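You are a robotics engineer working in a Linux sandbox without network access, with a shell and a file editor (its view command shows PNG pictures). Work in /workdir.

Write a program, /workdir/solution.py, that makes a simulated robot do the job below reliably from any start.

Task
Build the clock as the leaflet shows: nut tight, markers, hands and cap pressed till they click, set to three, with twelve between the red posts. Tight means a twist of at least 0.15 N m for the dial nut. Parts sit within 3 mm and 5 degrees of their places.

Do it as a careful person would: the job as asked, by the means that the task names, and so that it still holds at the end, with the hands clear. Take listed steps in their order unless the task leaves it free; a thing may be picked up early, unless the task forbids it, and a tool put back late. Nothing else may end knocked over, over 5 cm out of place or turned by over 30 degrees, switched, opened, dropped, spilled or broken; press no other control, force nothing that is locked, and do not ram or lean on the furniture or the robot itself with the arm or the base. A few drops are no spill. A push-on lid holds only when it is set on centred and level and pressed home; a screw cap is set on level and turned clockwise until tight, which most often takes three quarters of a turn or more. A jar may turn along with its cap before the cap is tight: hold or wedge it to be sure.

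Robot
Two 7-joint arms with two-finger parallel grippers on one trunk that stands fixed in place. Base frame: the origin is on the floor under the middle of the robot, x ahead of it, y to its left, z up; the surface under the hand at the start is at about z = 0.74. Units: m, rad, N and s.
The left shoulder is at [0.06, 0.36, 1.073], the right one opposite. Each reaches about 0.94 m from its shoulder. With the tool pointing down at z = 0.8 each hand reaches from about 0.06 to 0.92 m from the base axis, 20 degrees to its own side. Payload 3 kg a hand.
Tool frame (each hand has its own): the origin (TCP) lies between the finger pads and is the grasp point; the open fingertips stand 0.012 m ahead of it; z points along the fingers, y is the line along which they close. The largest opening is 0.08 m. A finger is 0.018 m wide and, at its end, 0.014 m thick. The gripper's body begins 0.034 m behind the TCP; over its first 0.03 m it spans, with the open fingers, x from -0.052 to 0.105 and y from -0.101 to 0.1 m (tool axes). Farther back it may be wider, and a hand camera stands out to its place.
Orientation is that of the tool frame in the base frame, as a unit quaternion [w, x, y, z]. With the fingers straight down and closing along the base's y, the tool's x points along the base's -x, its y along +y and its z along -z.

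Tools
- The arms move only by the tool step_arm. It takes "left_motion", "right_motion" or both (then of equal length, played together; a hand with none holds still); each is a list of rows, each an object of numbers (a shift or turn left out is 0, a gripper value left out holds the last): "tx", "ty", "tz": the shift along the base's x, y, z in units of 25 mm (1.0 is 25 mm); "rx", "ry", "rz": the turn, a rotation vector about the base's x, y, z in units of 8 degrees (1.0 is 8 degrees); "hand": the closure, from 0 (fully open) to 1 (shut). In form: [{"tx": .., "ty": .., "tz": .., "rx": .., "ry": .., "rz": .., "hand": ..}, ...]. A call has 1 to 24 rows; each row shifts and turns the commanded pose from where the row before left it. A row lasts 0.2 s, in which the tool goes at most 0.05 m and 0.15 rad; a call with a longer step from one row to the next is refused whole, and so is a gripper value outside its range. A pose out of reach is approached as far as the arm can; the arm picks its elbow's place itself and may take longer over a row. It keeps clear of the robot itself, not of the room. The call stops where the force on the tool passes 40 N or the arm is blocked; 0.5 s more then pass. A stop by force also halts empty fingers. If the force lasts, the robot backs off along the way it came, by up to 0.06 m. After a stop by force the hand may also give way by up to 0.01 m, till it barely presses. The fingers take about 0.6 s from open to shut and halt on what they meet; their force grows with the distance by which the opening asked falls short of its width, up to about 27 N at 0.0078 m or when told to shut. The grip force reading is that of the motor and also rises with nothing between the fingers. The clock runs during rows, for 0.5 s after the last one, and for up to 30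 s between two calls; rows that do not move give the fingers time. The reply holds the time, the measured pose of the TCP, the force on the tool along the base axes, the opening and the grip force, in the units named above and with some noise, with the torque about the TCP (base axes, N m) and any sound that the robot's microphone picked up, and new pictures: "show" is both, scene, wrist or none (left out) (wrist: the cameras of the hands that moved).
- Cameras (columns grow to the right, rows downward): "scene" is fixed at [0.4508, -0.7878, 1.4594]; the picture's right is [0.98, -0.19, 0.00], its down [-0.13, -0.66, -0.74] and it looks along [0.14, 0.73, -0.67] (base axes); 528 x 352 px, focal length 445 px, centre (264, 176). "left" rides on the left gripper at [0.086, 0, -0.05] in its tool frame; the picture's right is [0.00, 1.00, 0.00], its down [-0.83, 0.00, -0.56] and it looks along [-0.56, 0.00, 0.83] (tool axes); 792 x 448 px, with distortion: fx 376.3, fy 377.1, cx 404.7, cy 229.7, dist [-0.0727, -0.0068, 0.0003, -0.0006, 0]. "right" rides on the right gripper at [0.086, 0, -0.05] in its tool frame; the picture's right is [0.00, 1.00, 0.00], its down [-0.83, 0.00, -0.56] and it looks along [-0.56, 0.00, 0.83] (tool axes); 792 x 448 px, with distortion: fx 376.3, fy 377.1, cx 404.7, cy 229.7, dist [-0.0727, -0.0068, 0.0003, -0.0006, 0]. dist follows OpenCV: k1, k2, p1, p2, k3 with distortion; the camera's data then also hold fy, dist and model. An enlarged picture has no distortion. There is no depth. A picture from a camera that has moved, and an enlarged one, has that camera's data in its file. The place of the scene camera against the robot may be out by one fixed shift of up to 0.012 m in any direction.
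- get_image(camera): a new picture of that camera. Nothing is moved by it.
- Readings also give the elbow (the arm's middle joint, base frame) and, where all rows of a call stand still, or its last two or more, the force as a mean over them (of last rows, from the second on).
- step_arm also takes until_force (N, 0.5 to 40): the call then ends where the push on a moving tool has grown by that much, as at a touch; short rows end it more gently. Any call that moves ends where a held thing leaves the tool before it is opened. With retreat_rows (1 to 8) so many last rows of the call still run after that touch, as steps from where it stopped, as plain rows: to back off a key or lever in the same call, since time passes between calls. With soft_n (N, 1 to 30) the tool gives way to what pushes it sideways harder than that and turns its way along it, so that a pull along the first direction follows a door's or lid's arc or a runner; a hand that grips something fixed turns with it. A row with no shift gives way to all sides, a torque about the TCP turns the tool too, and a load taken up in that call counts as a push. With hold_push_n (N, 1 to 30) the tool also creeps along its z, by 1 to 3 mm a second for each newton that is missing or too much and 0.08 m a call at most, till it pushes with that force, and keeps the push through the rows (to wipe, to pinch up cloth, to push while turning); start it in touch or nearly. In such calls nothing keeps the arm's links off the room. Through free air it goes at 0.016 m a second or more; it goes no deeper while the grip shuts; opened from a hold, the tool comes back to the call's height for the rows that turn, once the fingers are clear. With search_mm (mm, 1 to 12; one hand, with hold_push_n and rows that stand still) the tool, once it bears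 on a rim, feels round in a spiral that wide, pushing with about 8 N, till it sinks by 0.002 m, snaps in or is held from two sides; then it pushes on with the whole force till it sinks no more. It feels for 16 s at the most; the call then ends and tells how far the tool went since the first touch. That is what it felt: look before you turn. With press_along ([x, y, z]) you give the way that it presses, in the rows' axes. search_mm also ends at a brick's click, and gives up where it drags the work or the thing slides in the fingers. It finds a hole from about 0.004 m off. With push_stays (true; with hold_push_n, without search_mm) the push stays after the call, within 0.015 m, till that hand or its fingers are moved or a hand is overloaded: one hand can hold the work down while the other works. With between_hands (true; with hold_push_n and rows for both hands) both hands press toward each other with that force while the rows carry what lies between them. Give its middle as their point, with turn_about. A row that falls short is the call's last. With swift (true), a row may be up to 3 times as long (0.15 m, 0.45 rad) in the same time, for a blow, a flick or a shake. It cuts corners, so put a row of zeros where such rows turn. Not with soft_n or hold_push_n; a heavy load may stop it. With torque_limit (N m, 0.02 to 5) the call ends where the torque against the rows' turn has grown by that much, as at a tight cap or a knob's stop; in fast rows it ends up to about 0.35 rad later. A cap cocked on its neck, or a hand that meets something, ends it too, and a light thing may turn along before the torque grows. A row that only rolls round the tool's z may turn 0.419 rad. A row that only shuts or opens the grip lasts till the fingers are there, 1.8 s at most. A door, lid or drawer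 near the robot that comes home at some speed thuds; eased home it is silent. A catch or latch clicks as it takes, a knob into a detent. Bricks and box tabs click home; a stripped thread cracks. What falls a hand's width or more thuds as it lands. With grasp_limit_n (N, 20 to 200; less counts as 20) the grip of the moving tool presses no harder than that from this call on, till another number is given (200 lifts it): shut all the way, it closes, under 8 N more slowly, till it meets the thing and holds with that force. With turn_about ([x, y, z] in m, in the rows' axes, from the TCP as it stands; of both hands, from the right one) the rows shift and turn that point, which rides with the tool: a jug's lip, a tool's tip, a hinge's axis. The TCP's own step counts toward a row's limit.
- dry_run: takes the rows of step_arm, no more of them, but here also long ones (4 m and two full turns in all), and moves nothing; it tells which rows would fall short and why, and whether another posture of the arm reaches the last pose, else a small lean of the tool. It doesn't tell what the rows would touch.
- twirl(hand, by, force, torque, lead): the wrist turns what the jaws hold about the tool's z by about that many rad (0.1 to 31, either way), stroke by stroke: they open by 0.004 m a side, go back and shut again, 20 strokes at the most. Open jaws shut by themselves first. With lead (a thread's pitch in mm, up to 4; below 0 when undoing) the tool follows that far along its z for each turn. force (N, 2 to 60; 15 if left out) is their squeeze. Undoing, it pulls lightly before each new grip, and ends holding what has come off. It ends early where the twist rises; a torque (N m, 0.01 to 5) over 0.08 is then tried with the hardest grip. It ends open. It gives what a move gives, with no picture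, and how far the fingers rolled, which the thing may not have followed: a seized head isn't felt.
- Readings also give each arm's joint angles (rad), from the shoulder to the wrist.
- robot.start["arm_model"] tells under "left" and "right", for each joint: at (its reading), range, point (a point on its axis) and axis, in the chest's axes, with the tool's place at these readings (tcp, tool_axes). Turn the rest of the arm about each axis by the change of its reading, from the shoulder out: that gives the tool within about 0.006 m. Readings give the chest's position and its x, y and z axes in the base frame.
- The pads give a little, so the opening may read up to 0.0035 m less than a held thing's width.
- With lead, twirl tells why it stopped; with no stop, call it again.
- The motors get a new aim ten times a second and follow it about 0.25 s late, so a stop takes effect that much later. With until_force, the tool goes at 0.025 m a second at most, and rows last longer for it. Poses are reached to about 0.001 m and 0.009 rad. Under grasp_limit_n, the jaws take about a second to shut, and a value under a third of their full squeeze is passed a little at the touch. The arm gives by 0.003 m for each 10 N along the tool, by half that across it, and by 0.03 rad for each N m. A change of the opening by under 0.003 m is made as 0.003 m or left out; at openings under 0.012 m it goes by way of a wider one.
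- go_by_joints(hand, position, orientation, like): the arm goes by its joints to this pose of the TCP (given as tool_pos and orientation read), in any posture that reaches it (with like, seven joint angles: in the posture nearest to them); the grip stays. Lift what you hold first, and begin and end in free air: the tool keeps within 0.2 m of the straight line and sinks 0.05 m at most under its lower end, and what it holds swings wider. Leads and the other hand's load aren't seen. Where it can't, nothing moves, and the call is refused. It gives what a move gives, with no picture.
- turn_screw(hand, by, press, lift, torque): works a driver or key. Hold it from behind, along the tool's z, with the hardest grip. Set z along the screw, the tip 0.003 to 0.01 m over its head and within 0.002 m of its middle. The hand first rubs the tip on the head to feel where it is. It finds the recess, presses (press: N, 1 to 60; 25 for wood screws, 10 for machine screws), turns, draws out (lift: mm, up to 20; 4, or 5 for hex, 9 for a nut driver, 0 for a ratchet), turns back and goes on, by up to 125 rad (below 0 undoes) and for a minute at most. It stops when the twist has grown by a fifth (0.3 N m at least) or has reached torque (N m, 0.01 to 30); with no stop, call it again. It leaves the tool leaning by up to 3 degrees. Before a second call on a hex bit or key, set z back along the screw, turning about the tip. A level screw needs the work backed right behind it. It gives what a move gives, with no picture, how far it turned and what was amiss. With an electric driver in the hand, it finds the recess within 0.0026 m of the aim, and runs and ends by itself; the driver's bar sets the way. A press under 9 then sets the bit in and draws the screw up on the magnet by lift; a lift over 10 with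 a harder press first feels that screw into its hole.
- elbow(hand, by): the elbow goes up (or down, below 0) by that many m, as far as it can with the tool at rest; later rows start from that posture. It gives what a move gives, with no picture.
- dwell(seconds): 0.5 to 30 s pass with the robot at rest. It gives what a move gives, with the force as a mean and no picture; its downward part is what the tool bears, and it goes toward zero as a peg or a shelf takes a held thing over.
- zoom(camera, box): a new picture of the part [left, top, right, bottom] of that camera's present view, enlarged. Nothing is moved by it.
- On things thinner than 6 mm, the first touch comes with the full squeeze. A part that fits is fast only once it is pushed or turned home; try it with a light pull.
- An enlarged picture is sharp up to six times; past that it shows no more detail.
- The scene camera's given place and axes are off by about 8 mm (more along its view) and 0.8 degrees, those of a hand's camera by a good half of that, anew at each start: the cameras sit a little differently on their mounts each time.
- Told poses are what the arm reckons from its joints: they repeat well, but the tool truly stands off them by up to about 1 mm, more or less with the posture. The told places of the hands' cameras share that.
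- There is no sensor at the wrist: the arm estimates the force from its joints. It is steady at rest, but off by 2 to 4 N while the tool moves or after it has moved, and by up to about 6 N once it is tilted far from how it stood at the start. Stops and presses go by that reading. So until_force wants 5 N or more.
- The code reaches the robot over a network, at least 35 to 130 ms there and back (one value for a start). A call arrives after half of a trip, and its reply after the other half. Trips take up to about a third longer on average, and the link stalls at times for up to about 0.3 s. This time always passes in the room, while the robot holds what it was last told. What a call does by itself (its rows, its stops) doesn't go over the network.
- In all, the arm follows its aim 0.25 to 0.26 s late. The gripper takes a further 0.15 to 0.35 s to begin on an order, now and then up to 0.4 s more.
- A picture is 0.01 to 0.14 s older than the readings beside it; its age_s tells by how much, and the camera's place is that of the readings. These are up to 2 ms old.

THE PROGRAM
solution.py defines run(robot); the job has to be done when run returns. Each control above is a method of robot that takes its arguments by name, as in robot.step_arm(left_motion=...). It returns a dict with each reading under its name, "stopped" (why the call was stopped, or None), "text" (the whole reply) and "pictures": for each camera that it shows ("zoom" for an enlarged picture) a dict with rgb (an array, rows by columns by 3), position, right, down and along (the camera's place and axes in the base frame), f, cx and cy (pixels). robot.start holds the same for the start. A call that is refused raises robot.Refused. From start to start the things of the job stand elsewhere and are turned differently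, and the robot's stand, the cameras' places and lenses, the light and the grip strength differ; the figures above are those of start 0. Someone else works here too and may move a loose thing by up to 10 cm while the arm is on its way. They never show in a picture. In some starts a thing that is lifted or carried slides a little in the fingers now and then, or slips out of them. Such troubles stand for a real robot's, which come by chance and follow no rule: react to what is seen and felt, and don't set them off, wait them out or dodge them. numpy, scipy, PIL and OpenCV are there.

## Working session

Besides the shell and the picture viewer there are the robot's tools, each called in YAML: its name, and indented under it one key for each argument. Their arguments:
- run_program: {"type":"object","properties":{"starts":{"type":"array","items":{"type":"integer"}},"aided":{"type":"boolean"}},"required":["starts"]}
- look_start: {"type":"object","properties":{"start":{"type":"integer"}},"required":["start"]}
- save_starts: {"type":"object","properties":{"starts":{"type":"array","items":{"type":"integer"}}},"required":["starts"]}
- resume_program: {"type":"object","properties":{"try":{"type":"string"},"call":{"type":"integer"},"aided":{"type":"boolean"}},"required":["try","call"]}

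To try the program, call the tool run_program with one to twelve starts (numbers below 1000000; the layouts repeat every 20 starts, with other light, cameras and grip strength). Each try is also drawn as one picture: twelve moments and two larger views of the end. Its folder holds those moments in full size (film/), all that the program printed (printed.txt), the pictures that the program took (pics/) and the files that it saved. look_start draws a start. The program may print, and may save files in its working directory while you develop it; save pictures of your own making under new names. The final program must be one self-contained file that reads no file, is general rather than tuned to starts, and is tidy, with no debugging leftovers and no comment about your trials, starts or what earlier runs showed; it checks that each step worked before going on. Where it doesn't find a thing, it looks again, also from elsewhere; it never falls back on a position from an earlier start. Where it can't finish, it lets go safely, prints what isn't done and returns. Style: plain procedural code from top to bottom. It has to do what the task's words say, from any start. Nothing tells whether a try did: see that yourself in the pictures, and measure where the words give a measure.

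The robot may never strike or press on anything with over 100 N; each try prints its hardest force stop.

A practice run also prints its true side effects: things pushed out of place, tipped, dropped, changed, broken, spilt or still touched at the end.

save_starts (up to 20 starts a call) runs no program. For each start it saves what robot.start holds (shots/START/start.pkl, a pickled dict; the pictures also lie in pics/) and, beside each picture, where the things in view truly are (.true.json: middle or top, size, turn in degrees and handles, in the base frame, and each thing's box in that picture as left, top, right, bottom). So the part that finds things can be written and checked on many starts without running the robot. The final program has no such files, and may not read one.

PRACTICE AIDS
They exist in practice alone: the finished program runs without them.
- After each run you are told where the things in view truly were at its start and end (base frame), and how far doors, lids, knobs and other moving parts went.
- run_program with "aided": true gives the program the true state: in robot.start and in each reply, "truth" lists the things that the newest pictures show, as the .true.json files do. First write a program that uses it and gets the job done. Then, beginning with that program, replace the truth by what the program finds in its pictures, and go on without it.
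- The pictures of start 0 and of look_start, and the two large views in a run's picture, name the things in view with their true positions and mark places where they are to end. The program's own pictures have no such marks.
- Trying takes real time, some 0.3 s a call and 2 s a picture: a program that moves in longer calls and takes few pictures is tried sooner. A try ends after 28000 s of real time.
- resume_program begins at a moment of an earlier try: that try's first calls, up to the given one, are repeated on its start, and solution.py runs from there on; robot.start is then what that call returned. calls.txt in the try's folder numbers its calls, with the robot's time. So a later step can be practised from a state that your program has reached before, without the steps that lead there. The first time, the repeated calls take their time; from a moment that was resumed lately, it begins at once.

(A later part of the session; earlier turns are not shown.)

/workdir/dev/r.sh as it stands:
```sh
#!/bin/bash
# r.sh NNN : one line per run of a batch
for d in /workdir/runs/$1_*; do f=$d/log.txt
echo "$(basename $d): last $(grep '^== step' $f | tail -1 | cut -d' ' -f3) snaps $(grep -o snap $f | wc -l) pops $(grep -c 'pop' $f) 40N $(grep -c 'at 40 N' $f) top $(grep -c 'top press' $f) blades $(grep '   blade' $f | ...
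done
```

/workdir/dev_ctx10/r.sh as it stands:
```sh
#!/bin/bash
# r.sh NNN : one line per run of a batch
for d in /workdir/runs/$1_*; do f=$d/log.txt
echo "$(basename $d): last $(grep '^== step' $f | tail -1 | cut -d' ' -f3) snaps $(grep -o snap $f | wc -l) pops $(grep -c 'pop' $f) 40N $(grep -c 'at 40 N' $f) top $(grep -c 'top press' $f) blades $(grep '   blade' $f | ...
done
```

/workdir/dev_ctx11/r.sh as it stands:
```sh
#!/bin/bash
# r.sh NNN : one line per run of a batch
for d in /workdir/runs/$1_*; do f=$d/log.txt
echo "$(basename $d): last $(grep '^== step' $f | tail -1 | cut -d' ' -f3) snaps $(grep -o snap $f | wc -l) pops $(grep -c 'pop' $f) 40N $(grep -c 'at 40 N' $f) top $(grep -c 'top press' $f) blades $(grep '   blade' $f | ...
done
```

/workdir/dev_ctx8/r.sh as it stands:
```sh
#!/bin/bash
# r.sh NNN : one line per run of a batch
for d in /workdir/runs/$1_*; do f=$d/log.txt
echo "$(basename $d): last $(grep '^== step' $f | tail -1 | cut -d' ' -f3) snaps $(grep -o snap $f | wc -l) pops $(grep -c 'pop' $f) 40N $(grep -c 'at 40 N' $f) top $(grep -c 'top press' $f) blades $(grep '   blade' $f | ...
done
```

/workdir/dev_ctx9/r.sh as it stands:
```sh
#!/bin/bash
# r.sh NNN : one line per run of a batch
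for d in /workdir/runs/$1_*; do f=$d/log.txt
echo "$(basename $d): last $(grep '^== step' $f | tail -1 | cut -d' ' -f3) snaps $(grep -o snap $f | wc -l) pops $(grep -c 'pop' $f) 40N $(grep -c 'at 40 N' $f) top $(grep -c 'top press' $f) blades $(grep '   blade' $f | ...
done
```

```bash
cd /workdir; dev/r.sh 062; grep -H "leant\|thud\|passed its limit\|EY0.4[4-9]" runs/062_*/log.txt | cut -c1-260 | head -30
```

```text
062_start169: last 23 snaps 15 pops 0 40N 0 top 2 blades -0.5 0.8 -0.9 0.5  minfinal 0.8 twist -14.8/False -2.1/True 
062_start170: last 23 snaps 15 pops 0 40N 0 top 2 blades 0.0 -1.1 -0.3 -1.1  minfinal 0.76 twist -2.5/True 
062_start171: last 23 snaps 15 pops 0 40N 0 top 2 blades 0.5 -0.3 0.6 1.6  minfinal 0.79 twist -5.0/True 
062_start173: last 23 snaps 15 pops 0 40N 0 top 2 blades -0.7 -0.1 -1.4 0.1  minfinal 0.77 twist -6.9/True 
062_start175: last 23 snaps 15 pops 0 40N 0 top 3 blades 0.2 1.4 0.2 1.2  minfinal 0.85 twist -3.0/True 
062_start176: last 23 snaps 15 pops 0 40N 0 top 2 blades -0.2 -3.7 -0.5 0.3 -1.5  minfinal 0.78 twist -1.2/True 
062_start177: last 23 snaps 15 pops 0 40N 0 top 2 blades 0.1 -0.9 -0.9 -1.0  minfinal 0.79 twist -14.9/False -1.6/True 
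062_start179: last 23 snaps 15 pops 0 40N 3 top 5 blades 0.2 -1.0 -1.3 -1.1  minfinal 0.82 twist -1.4/True 
runs/062_start175/log.txt:  #604 t897 step_arm 21  l [525.8 -40.3 879.5] F[-1. -1.  1.] w0.0 heard: thud stopped in row 13 (left hand): the held thing left the tool; the commanded pose is now the measured one
runs/062_start176/log.txt:  #109 t146 step_arm 17  l [554.5 209.5 880.7] F[-0.  2. -0.] w0.0 heard: thud stopped in row 3 (left hand): the held thing left the tool; the commanded pose is now the measured one
runs/062_start179/log.txt:  #262 t345 step_arm 1{'hand': 0.61625}  l [ 489.1 -110.8  812.7] F[-0.  0.  2.] w30.7  stopped in row 1 (left hand): the force on the tool passed its limit at 40 N (the readings are from after the stop); the commanded pose is now the
runs/062_start179/log.txt:  #263 t346 step_arm 1{'hand': 0.61625}  l [ 489.  -110.6  812.9] F[0. 0. 2.] w33.7  stopped in row 1 (left hand): the force on the tool passed its limit at 40 N (the readings are from after the stop); the commanded pose is now the me
runs/062_start179/log.txt:  #376 t612 step_arm 1{'hand': 1.0}  l [377.  125.9 771.5] F[ 1. -1.  1.] w14.1  stopped in row 1 (left hand): the force on the tool passed its limit at 40 N (the readings are from after the stop); the commanded pose is now the measur
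runs/062_start179/log.txt:  #512 t788 step_arm 17  l [509.9  23.3 880.1] F[1. 1. 1.] w0.0 heard: thud  stopped in row 12 (left hand): the held thing left the tool; the commanded pose is now the measured one
```

```bash
cd /workdir; awk '/^== step 9 /,/^== step 10 /' runs/062_start170/log.txt | cut -c1-200 | head -230
```

```text
== step 9 large marker 3 call 377 real 327 elbow y 0.36
  #378 t644 step_arm 1{'hand': 0.675}  l [ 510.7 -192.7  832.3] F[ 0.  1. -1.] w24.8 
  #379 t645 step_arm 2  l [ 510.5 -192.7  881.3] F[-0.  0. -1.] w24.8 
  #380 t647 step_arm 8  l [370.6  86.  879.5] F[ 0. -1.  1.] w24.8 
   part large marker [370.61  87.01 766.65] 0.93 True
  #383 t649 step_arm 2  l [370.4  87.  800.7] F[-2.  2.  0.] w24.8 
   part large marker [370.63  87.41 767.78] 0.93 True
  #386 t652 step_arm 1  l [370.6  86.8 785. ] F[-2.  1.  1.] w24.8 
  #387 t654 step_arm 7 {'until_force': 6.0} l [370.6  87.5 772.6] F[-1. -0.  2.] w24.8 
  #388 t655 step_arm 1{'hand': 1.0}  l [370.6  87.  772.6] F[-1.  0.  2.] w14.9 
   grip [0.63 0.02 4.2 ] 0 False
  #389 t656 step_arm 3  l [369.9  87.6 783. ] F[-2.  0.  0.] w14.9 
  #390 t657 step_arm 3  l [370.   87.9 879.4] F[-1.  1. -1.] w14.9 
  #391 t660 step_arm 10  l [506.4 -48.  881.4] F[-2.  0. -1.] w14.9 
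  #392 t660 step_arm 1  l [506.5 -47.7 874.8] F[-1.  1.  0.] w14.9 
   dial [1.86 0.27 1.1 ] 0.92
  #395 t663 step_arm 3  l [507.4 -47.2 830.2] F[0. 2. 1.] w14.9 
   held -1.59 [-0.32 -0.08  4.18] 0.0 0.69
   hole 9 [-0.92  0.17 -0.04] 1.0
  #398 t665 step_arm 2  l [506.5 -47.2 822.2] F[-1.  1.  0.] w14.9 
  #399 t667 step_arm 7 {'until_force': 6.0} l [506.4 -47.3 818.7] F[-1.  1.  0.] w14.9 stopped in row 5 (left hand): the force on the tool changed by as much as was asked; the commanded pose now lies 
   down [ 0.05 -0.21  3.49]
  #400 t684 step_arm 8 {'hold_push_n': 8, 'press_along': [0, 0, -1], 'search_mm': 2.5} l [507.6 -46.6 812.5] F[1. 2. 8.] w14.9 the left tool went since the first touch: [0.0011, 0.0006, -0.0059]
   down [ 1.25  0.49 -2.71]
   down [ 1.25  0.49 -2.71]
  #401 t686 step_arm 8 {'hold_push_n': 20, 'press_along': [0, 0, -1]} l [507.6 -46.6 812.5] F[-5.  7. 21.] w14.9 
   pushed False
  #402 t688 step_arm 1{'hand': 0.68875}  l [507.  -46.5 812.7] F[-1.  1.  0.] w25.0 
  #403 t689 step_arm 2  l [506.5 -45.7 834.3] F[-2.  0. -1.] w25.0 
  #404 t690 step_arm 1  l [506.9 -47.3 864. ] F[-1.  0. -0.] w25.0 
   dial [-0.35 -0.23 -0.07] 0.89
   sits [-0.05  0.7   2.38] 0.36 0.68
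  #408 t692 step_arm 1  l [506.8 -47.3 879.9] F[-1.  1. -2.] w25.0 
  #409 t693 step_arm 1  l [506.9 -47.7 880.1] F[-2.  2. -1.] w25.0 
  #410 t695 go_by_joints 0 [ 0.73  0.43  0.01  2.01 -0.01  0.7  -0.31] l [506.7 -47.9 880.1] F[-0.  1.  0.] w25.0 
  #411 t696 step_arm 1  l [506.7 -47.8 864.5] F[-3.  0.  1.] w25.0 
   dial [-0.41  0.84 -0.35] 0.9
   sits [1.06 0.63 1.16] 0.33 0.61
Trouble with the large marker 3: the large marker is not in its place
  #416 t700 step_arm 1{'hand': 0.5874999999999999}  l [506.6 -47.7 864.4] F[-3.  0.  1.] w32.9 
  #417 t700 step_arm 1  l [506.6 -47.6 880.1] F[-1.  1. -1.] w32.9 
  #418 t702 step_arm 3  l [ 489.9 -120.3  957.6] F[-0.  2. -1.] w32.9 
  #419 t704 go_by_joints 0 [0.73 0.51 0.08 1.61 0.16 1.2  0.73] l [ 490.9 -120.6  958.1] F[-1.  1.  0.] w32.9 
   cradle [ 509.16 -120.22  740.53] -177.5 0.85
  #422 t706 step_arm 3  l [506.3 -47.5 880.6] F[-1. -0.  1.] w32.9 
  #423 t707 step_arm 1  l [506.4 -47.5 863. ] F[-2.  1.  0.] w32.9 
   dial [ 0.38 -0.41  1.38] 0.9
   sits [0.08 0.33 3.13] 0.5 0.66
  #427 t709 step_arm 1  l [506.3 -47.3 863.9] F[-2.  2. -0.] w32.9 
   dial [-0.09  0.21  0.02] 0.9
   sits [0.03 0.32 3.39] 0.43 0.63
  #431 t712 step_arm 1  l [506.1 -47.2 879.5] F[-1. -0. -0.] w32.9 
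  #432 t712 step_arm 1  l [506.2 -47.7 880. ] F[-1. -0.  0.] w32.9 
  #433 t715 go_by_joints 0 [ 0.73  0.42  0.01  2.01 -0.01  0.7  -0.3 ] l [505.9 -48.  880.2] F[-1.  1.  1.] w32.9 
  #434 t715 step_arm 1  l [506.5 -48.  864.4] F[-1.  0.  1.] w32.9 
   dial [-0.4   0.79 -0.5 ] 0.88
   sits [1.12 0.66 1.45] 0.31 0.61
Trouble with the large marker 3: the large marker is not in its place
  #439 t719 step_arm 1{'hand': 0.48875}  l [506.4 -48.  864.1] F[-1.  0.  1.] w41.0 
  #440 t720 step_arm 1  l [506.5 -47.5 879.7] F[-1.  0. -1.] w41.0 
  #441 t721 step_arm 3  l [ 490.3 -120.5  959.5] F[ 0.  1. -2.] w41.0 
  #442 t724 go_by_joints 0 [0.73 0.51 0.07 1.62 0.16 1.2  0.72] l [ 491.  -120.3  958.8] F[-2.  2.  1.] w41.0 
   cradle [ 509.2  -120.48  740.54] -177.5 0.81
  #445 t726 step_arm 3  l [506.  -47.5 880.6] F[-2.  1. -0.] w41.0 
  #446 t727 step_arm 1  l [506.4 -48.2 862.6] F[-2.  0.  3.] w41.0 
   dial [ 0.18 -0.12  1.42] 0.9
   sits [-0.07  0.72  0.99] 0.47 0.66
  #450 t729 step_arm 1  l [506.4 -48.2 863.6] F[-2.  0.  2.] w41.0 
   dial [ 0.01 -0.12 -0.05] 0.89
   sits [-0.01  0.35  1.33] 0.34 0.69
  #454 t731 step_arm 1  l [506.5 -48.  880. ] F[-1.  1. -1.] w41.0 
  #455 t732 step_arm 1  l [505.5 -48.  880.4] F[-1.  1. -1.] w41.0 
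  #456 t734 go_by_joints 0 [ 0.74  0.42  0.    2.01 -0.01  0.7  -0.3 ] l [506.  -48.3 880.3] F[-1.  2. -0.] w41.0 
  #457 t735 step_arm 1  l [506.5 -47.4 864.4] F[-2.  1.  1.] w41.0 
   dial [-0.07  1.17  0.01] 0.86
   sits [1.05 0.62 1.41] 0.24 0.6
Trouble with the large marker 3: the large marker is not in its place
  #462 t739 step_arm 1{'hand': 0.38749999999999996}  l [506.4 -47.4 864.3] F[-1.  1.  1.] w49.0 
  #463 t739 step_arm 1  l [506.3 -47.4 879.8] F[-1.  1. -0.] w49.0 
  #464 t741 step_arm 3  l [ 490.7 -121.4  958.6] F[-1.  2. -0.] w49.0 
  #465 t743 go_by_joints 0 [0.75 0.51 0.05 1.61 0.17 1.21 0.72] l [ 491.1 -120.   958.5] F[-0. -0.  1.] w49.0 
   cradle [ 509.27 -120.33  740.57] -177.5 0.8
  #468 t746 step_arm 3  l [505.9 -47.6 880.9] F[-1.  1.  0.] w49.0 
  #469 t746 step_arm 1  l [506.8 -46.8 862.6] F[-1.  0.  1.] w49.0 
   dial [ 0.17 -0.29  1.31] 0.9
   sits [0.1  0.37 3.1 ] 0.43 0.66
  #473 t749 step_arm 1  l [506.5 -47.  880.1] F[-1. -1. -2.] w49.0 
  #474 t750 step_arm 1  l [506.2 -48.2 880.6] F[-2. -1. -1.] w49.0 
  #475 t752 go_by_joints 0 [ 0.73  0.42  0.01  2.01 -0.    0.7  -0.31] l [506.3 -47.7 880.7] F[-1. -0. -0.] w49.0 
  #476 t752 step_arm 1  l [506.6 -47.8 863.7] F[0. 0. 1.] w49.0 
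   dial [-0.07  1.05 -0.26] 0.85
   sits [1.11 0.62 1.65] 0.19 0.59
  #480 t755 step_arm 1  l [506.5 -47.4 880.3] F[-1.  1. -0.] w49.0 
  #481 t756 step_arm 3  l [510.  -47.6 959.2] F[-2.  1.  1.] w49.0 
  #482 t758 go_by_joints 0 [0.56 0.47 0.12 1.68 0.19 1.31 0.59] l [510.9 -47.4 959.8] F[0. 1. 0.] w49.0 
  #488 t764 step_arm 4  l [509.  -51.  927.7] F[-1. -0.  1.] w49.0 
  #489 t766 go_by_joints 0 [ 0.8   0.44 -0.01  1.81 -0.2   1.08 -0.67] l [508.2 -50.4 927.5] F[-0.  0.  1.] w49.0 
  #492 t769 step_arm 3  l [513.3 -47.6 928.1] F[-1.  2.  0.] w49.0 
  #493 t772 go_by_joints 0 [0.6  0.45 0.1  1.79 0.13 1.1  0.62] l [513.2 -47.3 927.8] F[-0.  2.  0.] w49.0 
   stray large marker [508.52 -46.48 805.89] [508.26 -46.86 808.25] 33 -173 0.92 True
  #496 t780 step_arm 1{'hand': 0.675}  l [513.1 -47.3 927.8] F[-1.  1.  0.] w25.9 
   plan left -173 0 0.0 0.0
  #497 t780 step_arm 2  l [511.9 -46.2 881. ] F[-2.  1.  1.] w25.9 
  #498 t785 go_by_joints 0 [ 0.71  0.43  0.02  2.   -0.02  0.7  -2.28] l [512.  -47.  879.8] F[-1.  0.  1.] w25.9 
  #499 t786 step_arm 1  l [511.9 -47.  879.8] F[-1.  0.  1.] w25.9 
  #500 t789 step_arm 11 {'until_force': 6.0} l [511.5 -46.6 837.2] F[-1.  0.  0.] w25.9 
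  #501 t792 step_arm 13 {'until_force': 6.0} l [511.6 -46.5 812.8] F[-1.  1.  2.] w25.9 
  #502 t793 step_arm 1{'hand': 1.0}  l [511.6 -46.5 812.8] F[-1.  2.  0.] w14.9 
   grip [-0.88 -0.    0.8 ] -173 False
  #503 t794 step_arm 3  l [511.7 -46.7 822.5] F[-1.  2. -1.] w14.9 
  #504 t795 step_arm 2  l [510.9 -46.8 880.1] F[-1.  1. -1.] w14.9 
  #505 t797 step_arm 5  l [427.2 -71.2 880.3] F[ 1. -0. -1.] w14.9 
  #506 t799 step_arm 5  l [427.1 -71.  880.3] F[-1. -0. -2.] w14.9 
  #507 t802 step_arm 13 {'until_force': 9} l [427.  -71.  827.9] F[-2.  0.  1.] w14.9 
  #508 t805 step_arm 12 {'until_force': 6.0} l [426.9 -71.1 815.6] F[-1. -1.  2.] w14.9 stopped in row 12 (left hand): the force on the tool changed by as much as was asked; the commanded pose now lie
   set down 34 [ 0.41  0.01 -1.18]
  #509 t806 step_arm 1{'hand': 0.68875}  l [426.9 -71.1 815.6] F[-1. -1.  2.] w25.0 
  #510 t807 step_arm 2  l [426.8 -70.5 845.6] F[-0.  0. -0.] w25.0 
  #511 t808 step_arm 1  l [426.8 -70.7 879.9] F[-1.  1. -0.] w25.0 
  #512 t809 step_arm 5  l [426.7 -71.  880.6] F[0. 1. 1.] w25.0 
  #513 t810 step_arm 3  l [430.5 -72.5 958.6] F[-2.  0.  0.] w25.0 
  #514 t815 go_by_joints 0 [0.66 0.34 0.13 1.88 0.24 1.21 0.67] l [430.1 -72.7 959.1] F[-2.  1.  0.] w25.0 
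  #520 t821 step_arm 4  l [429.4 -75.5 928.8] F[-0.  0.  1.] w25.0 
  #521 t824 go_by_joints 0 [ 0.9   0.35  0.01  1.95 -0.19  1.07 -0.55] l [429.3 -75.3 928.8] F[-2. -0. -1.] w25.0 
  #524 t826 step_arm 3  l [433.4 -72.5 928.6] F[-1.  2.  0.] w25.0 
  #525 t829 go_by_joints 0 [0.69 0.34 0.13 1.98 0.17 1.02 0.71] l [434.2 -71.7 928.6] F[ 0. -0.  0.] w25.0 
   stray large marker [429.36 -71.27 806.9 ] [426.79 -71.31 810.16] 2 -84 0.89 True
  #528 t837 step_arm 1{'hand': 0.675}  l [434.2 -71.6 928.7] F[-0. -0.  0.] w25.0 
  #529 t838 step_arm 2  l [427.3 -71.2 895.2] F[-1.  1.  1.] w25.0 
   part large marker [427.44 -71.7  814.16] 0.91 True
  #532 t840 step_arm 2  l [427.  -71.4 847.9] F[-2.  1.  1.] w25.0 
   part large marker [427.53 -71.46 814.65] 0.91 True
  #535 t842 step_arm 1  l [427.  -71.8 831.9] F[-0.  0.  2.] w25.0 
  #536 t844 step_arm 7 {'until_force': 6.0} l [427.4 -71.9 819.2] F[-1.  1.  2.] w25.0 
  #537 t845 step_arm 1{'hand': 1.0}  l [427.4 -71.9 819.2] F[-1.  1.  2.] w14.9 
   grip [0.08 0.   4.34] 0 False
  #538 t846 step_arm 3  l [427.4 -71.3 828.8] F[-2.  1. -0.] w14.9 
  #539 t848 step_arm 2  l [427.4 -71.6 880.1] F[-0.  1. -0.] w14.9 
  #540 t849 step_arm 5  l [507.  -47.  880.5] F[-2.  2.  0.] w14.9 
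  #541 t850 step_arm 1  l [506.2 -46.9 875. ] F[-1.  1.  3.] w14.9 
   dial [ 0.09 -1.07  0.23] 0.92
  #544 t852 step_arm 3  l [506.  -47.1 831. ] F[-1.  0.  1.] w14.9 
   held -0.66 [-0.32 -0.19  4.33] 0.0 0.79
   hole 9 [-0.68  0.35 -0.02] 1.0
  #547 t855 step_arm 2  l [506.1 -47.6 822.4] F[-1.  1.  1.] w14.9 
  #548 t857 step_arm 7 {'until_force': 6.0} l [506.2 -47.6 817.3] F[-0.  0. -0.] w14.9 stopped in row 7 (left hand): the force on the tool changed by as much as was asked; the commanded pose now lies 
   down [ 0.67 -0.26  2.12]
  #549 t859 step_arm 8 {'hold_push_n': 20, 'press_along': [0, 0, -1]} l [506.5 -47.2 812.5] F[-4.  5. 19.] w14.9 heard: snap
   pushed True
  #550 t860 step_arm 1{'hand': 0.68875}  l [506.4 -46.9 812.5] F[-0.  0.  0.] w24.8 
  #551 t862 step_arm 2  l [506.2 -46.9 834. ] F[-1.  1. -2.] w24.8 
== step 10 large marker 4 call 552 real 459 elbow y 0.31
```

```bash
cd /workdir; cat dev/p6_parts.py
```

```text
# ---------------------------------------------------------------- finding and picking up the round parts

def part_size(part):
    return part.blade[-1][0] if len(part.blade) else part.radius


def part_doubts(part, level, height):
    return doubts(level, height, 3 * DEG if len(part.blade) else 0.0)


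def part_corners(part, pose, margin=0.0):
    """Points round a part's body and round the end of its pin."""
    rings = [ring(part.radius + margin, z, 12) for z in (margin, -part.height - margin)]
    return place(pose, np.vstack(rings + [ring(part.pin_radius, -part.height - part.pin, 12)])[:, :3])


def hide_part(view, part, pose, margin=MM):
    hide(view, part_corners(part, pose, margin))
    if len(part.blade):
        blade = [(x, side * (y + margin), -part.height) for x, y in [(0, 4 * MM), *part.blade] for side in (-1, 1)]
        hide(view, place(pose, blade))


def over_clock(point, half=PANEL_HALF):
    return np.abs(place(inverse(W.panel), point)[:2]).max() < half


def leaflet_room(points):
    """How far these points stay in front of the plane of the leaflet, which leans back, once it has been seen."""
    return np.inf if W.leaflet is None else (place(inverse(W.leaflet), points) @ [-1, 0, 0.4]).min()


def look_poses(hand, spot, distance, pitch):
    """Tool poses from which a hand can look at a spot, away from the trunk, the leaflet and the room's side.
    Far out, the tool has to lean less than by this pitch."""
    def is_free(pose):
        body = place(tool_frame(pose), HAND_POINTS)
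        return (spare_reach(hand, pose) > 5 * MM and spare_roll(hand, pose) > 8 * DEG and not cramped(hand, pose)
                and pose[0] > 0.33 and body[:, 1].max() < 0.5 and leaflet_room(body) > 10 * MM)

    poses = [next(filter(is_free, (viewpoint(hand, spot, distance, yaw * DEG, lean) for lean in (pitch, 0, -15 * DEG))), None)
             for yaw in (0, -30, 30, -60, 60, -90, 90)]
    return [pose for pose in poses if pose is not None]


def examine(hand, name, spot):
    """Looks from two sides for a part that lies in any way near a spot. Returns its pose, or None."""
    part, views = PARTS[name], []
    inward = np.clip(bearing(W.cradle[:3, 3] - spot), -45 * DEG, 45 * DEG)
    pairs = [(abs(a[3] + b[3] - 2 * inward) + abs(b[3] - a[3] - 90 * DEG) + 9 * (looker != hand), looker, a, b)
             for looker in HANDS for a, b in permutations(look_poses(looker, spot, 0.2, 15 * DEG), 2) if b[3] - a[3] > 50 * DEG]
    if not pairs:
        return None
    _, hand, *poses = min(pairs, key=lambda pair: pair[0])
    for pose in poses:
        travel(hand, pose)
        views.append(close_view(hand, spot, part_size(part) + 22 * MM))
    pose, score = fit_stray(views, part, spot)
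    tint = looks_like(views, name, pose)
    print("   stray", name, spot * 1000, middle_of(part, pose) * 1000, round(lean_of(pose) / DEG), round(bearing(-pose[:, 2]) / DEG), round(score, 2), tint)
    if score < 0.57 or not tint or part_corners(part, pose)[:, 2].min() < W.table - 4 * MM:
        return None
    W.examined = SimpleNamespace(pose=pose, views=views)
    for view in views:
        hide_part(view, part, pose, 1.5 * MM)
        view.edges = cv2.dilate(np.uint8(np.abs(edge_field(view.shade, view.clear)) > 0.3), np.ones((7, 7), np.uint8))
    return pose


def is_examined(pose):
    return W.examined is not None and W.examined.pose is pose


def stray_spots(name, view):
    """The points at which a picture may show a part that lies about, on the table, the tray or the panel."""
    part, spots = PARTS[name], []
    on_panel = W.panel[2, 3] + part.height / 2
    for spot in find_patches(view, name, W.table + BOARD + part.height)[:40]:
        higher = on_level(view, project(view, spot), on_panel)
        spots.append(higher if W.panel_seated and over_clock(higher) else spot)
    for lifted in (0, part.pin) if W.panel_seated else ():
        poses = find_parts(view, name, on_panel + part.height / 2 + lifted)
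        spots += [middle_of(part, pose) for pose in poses if over_clock(pose[:3, 3])]
    return spots


def strays(name, view, near, within):
    """Yields the poses of parts that have fallen or been moved to within some distance of a point, likeliest first.
    Markers that seem to stand in their rack come last."""
    def rank(spot, score):
        racked = part.pin > 0 and any(apart(spot, point) < 8 * MM for point in standing)
        return apart(spot, near) / within / 4 - score + racked

    part, leaflet = PARTS[name], find_leaflet(view)
    W.leaflet = W.leaflet if leaflet is None else leaflet
    standing = [middle_of(part, pose) for pose in laid_out(view, name)]
    done = [(hole_point(hour), 11 * MM) for hour in W.filled]
    done += [(W.panel[:3, 3], 25 * MM)] * (name in ("large marker", "small marker", "minute hand"))
    found = [spot_stray(view, part, spot) for spot in standing + stray_spots(name, view)
             if apart(spot, near) < within and is_in_front(spot)]
    fresh = (spot for spot, score in sorted(found, key=lambda item: rank(*item))
             if score > 0.55 and all(apart(spot, point) > reach for point, reach in done + W.dismissed))
    for spot in islice(fresh, 6):
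        W.dismissed.append((spot, 10 * MM))
        pose = examine(view.hand, name, spot)
        if pose is not None and all(apart(pose[:3, 3], point) > 4 * MM for point, _ in done):
            yield pose


def is_in_front(point):
    """Whether a point lies in front of the leaflet or, while that has not been seen, well clear of where it may stand."""
    if W.leaflet is None:
        return point[0] < W.cradle[0, 3] + 135 * MM or point[1] > W.cradle[1, 3] + 0.2
    return leaflet_room([point]) > 15 * MM


def laid_out(view, name):
    """The upright parts that a picture shows at their first height, without those on the clock or drawn in the leaflet."""
    part, found = PARTS[name], []
    for pose in find_parts(view, name):
        higher = on_level(view, project(view, pose[:3, 3]), W.panel[2, 3] + part.height)
        mounted = W.panel_seated and (over_clock(higher) or over_clock(pose[:3, 3], BASE_HALF))
        if not mounted and (is_in_front(pose[:3, 3]) or likeness([view], partial(round_outline, part), pose) > 0.7):
            found.append(pose)
    return found


def sightings(name, hand):
    """Yields rough poses of loose parts of this kind: near where one was lost or put, then as laid out, then anywhere."""
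    spot, W.lost, W.dismissed, views, tried = W.lost, None, [], [], []
    if spot is not None:
        if W.taken is not None and apart(spot, W.taken[:3, 3]) < 15 * MM:
            yield W.taken
        for pose in look_poses(hand, np.r_[spot[:2], W.table + 30 * MM], 0.27, 22 * DEG)[::3]:
            travel(hand, pose)
            yield from strays(name, wide_view(hand), spot, 0.2)
    for view in look_around(hand):
        views.append(view)
        for pose in laid_out(view, name)[:3] if any(view is known for known in W.views) else ():
            if sum(apart(pose[:3, 3], point) < 5 * MM for point in tried) < 2:
                tried.append(pose[:3, 3])
                yield pose
                W.views.clear()
                break
    for view in views[::-1]:
        yield from strays(name, view, W.cradle[:3, 3] if spot is None else spot, 0.6)


def measure_part(hand, name, rough, yaw):
    """Comes down over a part that seems upright, looking at it from two heights. Returns its pose, or None."""
    part, pose, views = PARTS[name], rough, []
    outline = partial(round_outline, part)
    for height, span in ((max(W.table + CARRY - rough[2, 3], 80 * MM), 12 * MM), (FINGERTIP + 22 * MM, 6 * MM)):
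        travel(hand, pose_at(pose[:3, 3] + height * UP, yaw))
        views.append(close_view(hand, place(pose, [(0, 0, 0), (part_size(part), 0, 0)]), part.radius + span + 4 * MM))
        pose = search(views[-1:], partial(round_outline, without_blade(part)), [pose], span, 0.5 * MM)[0]
        if len(part.blade):
            pose = aim_blade(views[-1:], part, pose, 25)[0]
        doubt = part_doubts(part, MM, 0) + doubts(ray=along_ray(views[-1], pose[:3, 3], 3 * MM))
        pose = fit(views[-1:], outline, pose, doubt)[0]
        score = likeness(views[-1:], outline, pose)
        print("   part", name, pose[:3, 3] * 1000, round(score, 2), tint_fits(views[-1], name, pose))
        if score < 0.5:
            return None
    both = fit(views, outline, pose, part_doubts(part, 2 * MM, 3 * MM), 2 * MM)[0]
    z = (both[2, 3] + 2 * rough[2, 3]) / 3 if abs(both[2, 3] - rough[2, 3]) < 3 * MM else both[2, 3]
    pose[:3, 3] = on_level(views[-1], project(views[-1], pose[:3, 3]), z)
    detailed = partial(fallen_outline, part)
    if score < 0.65 or part.pin and evidence(views, detailed, flipped(part, both)) > 0.9 * evidence(views, detailed, both):
        closer = examine(hand, name, middle_of(part, pose))
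        if closer is not None and not is_upright(part, closer):
            return closer
    return pose if looks_like(views, name, pose) and (score > 0.65 or not part.pin) else None


def is_upright(part, pose):
    return lean_of(pose) < 9 * DEG or (part.bore and not len(part.blade) and lean_of(pose) > 171 * DEG)


def grip_pose(part, pose, yaw, pitch=0.0, aside=0.0):
    """The tool pose for gripping a part. A lying one is taken at the pads' edge, so that its foot stands out."""
    if is_upright(part, pose) and not pitch:
        return pose_at(middle_of(part, pose) + (part.height / 2 + FINGERTIP - part.grip) * UP + aside * heading(yaw), yaw)
    goal = pose_at(np.zeros(3), yaw, pitch)
    axes, middle = tool_frame(goal)[:3, :3], middle_of(part, pose)
    x = -7 * MM * np.sign(pitch) if pitch else np.clip(aside - 5.5 * MM * (pose[:3, 2] @ axes[:, 0]), -5.5 * MM, 5.5 * MM)
    above = middle[2] - part_corners(part, pose)[:, 2].min() - min(MM, part.height / 8)
    depth = (min(above, 8 * MM) - (9 * MM - abs(x)) * abs(np.sin(pitch))) / np.cos(pitch)
    goal[:3] = middle - axes @ [x, 0, FINGERTIP - depth]
    return goal


def clutter(part, pose, goal):
    """The share of the spots in the fingers' way at which both of the last close looks showed an edge of another thing."""
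    if not is_examined(pose) or over_clock(pose[:3, 3]):
        return 0.0
    across = part.radius + np.arange(0, 20) * MM
    spots = np.stack(np.meshgrid(np.arange(-9, 10) * MM, np.r_[across, -across], np.arange(1, 9) * MM), -1)
    return np.all([lookup(view.edges, project(view, place(tool_frame(goal), spots))) for view in W.examined.views], 0).mean()


def finger_room(name, pose, goal):
    """How far the open fingers stay from the clock's side or, on top of it, from what is mounted there."""
    part = PARTS[name]
    fingers = place(tool_frame(goal), [(x * MM, side * (part.radius + y * MM), z * MM) for side in (-1, 1)
                                       for x in range(-9, 10, 3) for y in (0, 6, 12, 19) for z in (3, 12)])
    if not over_clock(middle_of(part, pose)):
        return np.abs(place(inverse(W.cradle), fingers)[:, :2]).max(1).min() - BASE_HALF
    things = [(hole_point(hour), PARTS[hole_kind(hour)].radius) for hour in W.filled] + [(W.panel[:3, 3], 11 * MM)]
    things += [(W.panel[:3, 3] + along * heading(pointing_to(hour)), 5 * MM) for kind, hour in HOURS.items()
               if SEATS[kind] < SEATS.get(name, 0) for along in np.linspace(15 * MM, part_size(PARTS[kind]) - 4 * MM, 8)]
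    return min(np.hypot(*(fingers - point)[:, :2].T).min() - radius for point, radius in things) - MM


def plan_grip(hand, name, pose, pointing=None):
    """The best yaw, pitch and sideways shift of the tool for gripping a part, or None if the hand cannot get at it."""
    part, position, options = PARTS[name], pose[:3, 3], []
    floor = part_corners(part, pose)[:, 2].min()
    blade, lying = bearing(pose[:, 0]), 9 * DEG < lean_of(pose) < 171 * DEG
    best_yaw = blade if len(part.blade) else bearing(-pose[:, 2]) if lying else 0.0
    ways = [(pitch * DEG, 0.0) for pitch in (0, 15, -15, 30, 40)] + [(0.0, -5 * MM), (0.0, 5 * MM)] * is_examined(pose)
    for yaw in yaw_choices(hand, position, best_yaw + np.arange(0, 360, 180 if len(part.blade) else 15) * DEG):
        cost = abs(yaw)
        if lying and not len(part.blade):
            cost += {0: 0, 180: 5, 90: 9, 270: 9}.get(round((yaw - best_yaw) / DEG) % 360, 16)
        if pointing is not None and not yaw_choices(hand, W.cradle[:3, 3], [yaw + pointing - blade]):
            cost += 30
        for pitch, aside in ways:
            goal = grip_pose(part, pose, yaw, pitch, aside)
            room = min(clearance(goal, floor), leaflet_room(place(tool_frame(goal), HAND_POINTS)))
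            short = max(0, 4 * MM - room) + max(0, -finger_room(name, pose, goal)) + cramped(hand, goal) / 5
            failures = sum(np.exp(-(apart(goal, tried) / (5 * MM)) ** 2 - (wrap(yaw - tried[3], np.pi) / (20 * DEG)) ** 2)
                           for tried in W.failed_grips)
            awkward = 13 * bool(pitch) + abs(pitch) + 4 * bool(aside) + 150 * np.sqrt(clutter(part, pose, goal))
            if spare_reach(hand, goal) > 5 * MM and not is_unsafe(hand, goal):
                options.append((cost + 5 * short / MM + 20 * failures + awkward, yaw, pitch, aside))
    return min(options)[1:] if options else None


def take_part(hand, name, pose, goal):
    """Comes down on a part with open jaws, grips it and lifts it."""
    part, soft, width = PARTS[name], name == "rubber washer", 0.0
    touched = touch_down(hand, goal[2], step=2 * MM)
    if touched and part.height > 5 * MM:
        lift(hand, 0.7 * MM)
    if pose_now(hand)[2] < goal[2] + max(part.grip / 2, 2.5 * MM):
        set_jaws(hand, 0, 20 if soft else 200)
        width = opening(hand)
    narrowest = min(2 * part.radius, part.height + part.pin + 20 * MM * bool(part.bore)) - (7 if soft else 3.5) * MM
    if not narrowest < width < 2 * part.radius + 4 * MM:
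        W.failed_grips.append(goal)
        W.lost = pose[:3, 3]
        raise Trouble(f"the {name} could not be gripped")
    hold(hand, name, pose)
    W.held.pose[1, 3] -= middle_of(part, W.held.pose)[1]
    W.held.gripped = W.held.pose.copy()
    print("   grip", W.held.pose[:3, 3] * 1000, round(goal[3] / DEG), touched)
    move(hand, raised(W.aim[hand], 10 * MM), 0.025)
    rise(hand)


def spare_spot(hand):
    """A place on the panel's near edge, beside the holes, where a hand may stand a part for a moment."""
    return place(square(W.panel), [-81 * MM, SIDE[hand] * 52 * MM, 0])


def set_down():
    """Stands the held part on a free spot, as upright as the wrist can manage, to be taken anew. Washers and hands go back
    where they were laid out. The others go on the panel's near edge, where the hand has room to lean far over."""
    hand, name, held = W.held.hand, W.held.name, W.held.pose
    part, pitch = PARTS[name], np.arctan2(held[0, 2], -held[2, 2])
    if W.panel_seated and part.height > 5 * MM and not len(part.blade):
        spot = spare_spot(hand)
        pitch = 90 * DEG if abs(pitch) > 100 * DEG and abs(wrap(pitch - 140 * DEG)) < 90 * DEG else pitch * (pitch > -45 * DEG)
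        yaw = bearing(square(W.panel)[:, 0]) - SIDE[hand] * np.pi * (pitch > 20 * DEG)
    else:
        home = W.homes.get(name, upright(place(square(W.cradle), [-0.17, 0, part.height])))
        spot, pitch = place(home, -part.height * UP), np.clip(pitch, -20 * DEG, 40 * DEG)
        yaws = bearing(home[:, 0]) + np.array([0, np.pi]) if len(part.blade) else np.arange(0, 360, 30) * DEG
        yaw = max(yaw_choices(hand, spot, yaws),
                  key=lambda yaw: min(clearance(pose_at(spot + 10 * MM * UP, yaw, pitch), 0), 4 * MM))
    goal = pose_at(np.zeros(3), yaw, pitch)
    pose = tool_frame(goal) @ held
    goal[:3] = spot - np.r_[middle_of(part, pose)[:2], part_corners(part, pose)[:, 2].min()]
    above = np.r_[goal[:2], W.table + CARRY]
    travel(hand, roomy(hand, pose_at(above, yaw)))
    move(hand, pose_at(above, yaw, pitch))
    if not touch_down(hand, goal[2] + 12 * MM, 9, 4 * MM):
        touch_down(hand, goal[2] - 5 * MM, step=1.5 * MM)
    print("   set down", round(pitch / DEG), (pose_now(hand) - goal)[:3] * 1000)
    let_go()
    rise(hand)
    move(hand, roomy(hand, pose_at(W.aim[hand][:3], yaw)))
    W.lost = spot


def try_to_take(name, hand, pose, pointing):
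    """Takes a sighted part. If it lies badly or out of this hand's reach, it is set down in a better way instead.
    Returns whether it was there."""
    part = PARTS[name]
    taker = hand if plan_grip(hand, name, pose, pointing) else other(hand)
    plan = plan_grip(taker, name, pose, pointing)
    if plan is None:
        return False
    yaw, pitch, aside = plan
    direct = is_upright(part, pose) and not pitch and not aside
    if not direct and not is_examined(pose):
        pose = examine(taker, name, middle_of(part, pose))
        return pose is not None and try_to_take(name, hand, pose, pointing)
    set_jaws(taker, 2 * part.radius + 10 * MM)
    if is_upright(part, pose):
        pose = rough = upright(middle_of(part, pose) + part.height / 2 * UP, bearing(pose[:, 0]))
    if direct:
        pose = measure_part(taker, name, rough, yaw)
        if pose is None or not is_upright(part, pose):
            return pose is not None and try_to_take(name, hand, pose, pointing)
        yaw += wrap(bearing(pose[:, 0]) - bearing(rough[:, 0]))
    if is_upright(part, pose) and not over_clock(pose[:3, 3], POST[1]):
        W.homes.setdefault(name, pose)
    goal = grip_pose(part, pose, yaw, pitch, aside)
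    if direct:
        travel(taker, raised(goal, part.grip + 5 * MM))
    else:
        print("   plan", taker, round(yaw / DEG), round(pitch / DEG), aside * 1000, round(clutter(part, pose, goal), 3))
        above = np.r_[goal[:2], W.table + CARRY]
        travel(taker, roomy(taker, pose_at(above, yaw)))
        move(taker, pose_at(above, yaw, pitch))
        touch_down(taker, goal[2] + 25 * MM, step=4 * MM)
    W.taken = pose if direct else None
    for view in W.views:
        hide_part(view, part, pose, 4 * MM)
    take_part(taker, name, pose, goal)
    if abs(W.held.pose[1, 2]) > 0.2 and not len(part.blade):
        W.held.pose = inverse(tool_now(taker)) @ frame(middle_of(part, tool_now(taker) @ W.held.pose) + part.height / 2 * UP)
    ready = is_upright(part, pose) and (name in HOURS or not pitch) and not (aside and name == "dial nut")
    if taker != hand or not ready:
        set_down()
    return True


def fetch(name, hand, pointing=None):
    """Gets a part of this kind upright into the hand, unless it is still there from an earlier attempt."""
    if W.held is not None and W.held.spoiled:
        set_down()
    for _ in range(5):
        if W.held is not None or not any(try_to_take(name, hand, pose, pointing) for pose in sightings(name, hand)):
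            break
    if W.held is None:
        raise Trouble(f"the {name} was not found")


def held_outline(part, eye):
    """A part between the pads, which squash it if it is of rubber."""
    edges, across = round_outline(part, eye), W.held.pose[1, :3]
    squash = (W.held.name == "rubber washer") * max(0.0, 1 - opening(W.held.hand) / (2 * part.radius))
    return edges @ np.kron(np.eye(2), np.eye(3) - squash * np.outer(across, across))


def fit_held(view, part, pose, across, along, tip=0.0):
    """Fits a part between the pads, given how far it may be off across and along the fingers and how far tipped."""
    if len(part.blade):
        aimed, score = aim_blade([view], part, pose, 45)
        pose = aimed if score > 0.3 else pose
    doubt = np.diag([across, 0.4 * MM, along, 0, tip, 3 * DEG * bool(len(part.blade))]) @ np.kron(np.eye(2), view.tool[:3, :3].T)
    return fit([view], partial(held_outline, part), pose, doubt, 1.5 * MM, 0.35)


def fit_slid(view, part, expected, tips):
    """Fits a part that has slid along the fingers and may have tipped by one of these angles."""
    axes = view.tool[:3, :3]
    poses = [frame(slide * axes[:, 2]) @ tipped(expected, tip * axes[:, 1], -part.height / 2 * UP)
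             for tip in tips for slide in np.arange(-3 * MM, 9 * MM, 0.4 * MM)]
    pose = search([view], partial(held_outline, without_blade(part)), poses, 0.4 * MM, 0.4 * MM, [axes[:, 1], np.zeros(3)])[0]
    return fit_held(view, part, pose, 0.5 * MM, 2 * MM, 5 * DEG * (len(tips) > 1))


def measure_held(view):
    """Measures again how the part sits in the jaws, and masks it in the picture."""
    name, expected = W.held.name, view.tool @ W.held.gripped
    part = PARTS[name]
    pose, seen = fit_held(view, part, expected, 2 * MM, 0.1 * MM)
    off = (pose - expected)[:3, 3] @ view.tool[:3, 0]
    pose[:3, 3] -= 0.4 * off * view.tool[:3, 0]
    print("   held", round(off * 1000, 2), (inverse(view.tool) @ pose)[:3, 3] * 1000, round(wrap(bearing(pose[:, 0]) - bearing(expected[:, 0])) / DEG, 1), round(seen, 2))
    seen *= abs(off) < 2 * MM
    for tips, margin in (([0.0], 0.1), (np.arange(-24, 25, 4) * DEG, 0.2)):
        if seen < (0.4 if part.dome else 0.6):
            slid, slid_seen = fit_slid(view, part, expected, tips)
            print("   SLID?", view.tool[:3, :3].T @ (middle_of(part, slid) - middle_of(part, expected)) * 1000, round(lean_of(slid) / DEG), round(slid_seen, 2))
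            if slid_seen > max(seen + margin, 0.55):
                pose, seen, W.held.gripped = slid, slid_seen, inverse(view.tool) @ slid
    if seen < 0.35 or not tint_fits(view, name, pose):
        W.held.spoiled = True
        raise Trouble(f"the {name} is not to be made out in the fingers")
    W.held.pose = inverse(view.tool) @ pose
    hide_part(view, part, pose)


def tool_with(position, yaw):
    """The tool pose at this yaw that has the held part upright, with the middle of its foot at a position."""
    pose = pose_at(np.zeros(3), yaw)
    axis = (tool_frame(pose) @ W.held.pose)[:3, 2]
    pose[4:] = np.cross(axis, UP)[:2] / np.sinc(np.arccos(np.clip(axis[2], -1, 1)) / np.pi)
    pose[:3] = position - place(tool_frame(pose) @ W.held.pose, [0, 0, -PARTS[W.held.name].height])
    return pose


def held_point():
    return place(tool_now(W.held.hand), W.held.pose[:3, 3])
```

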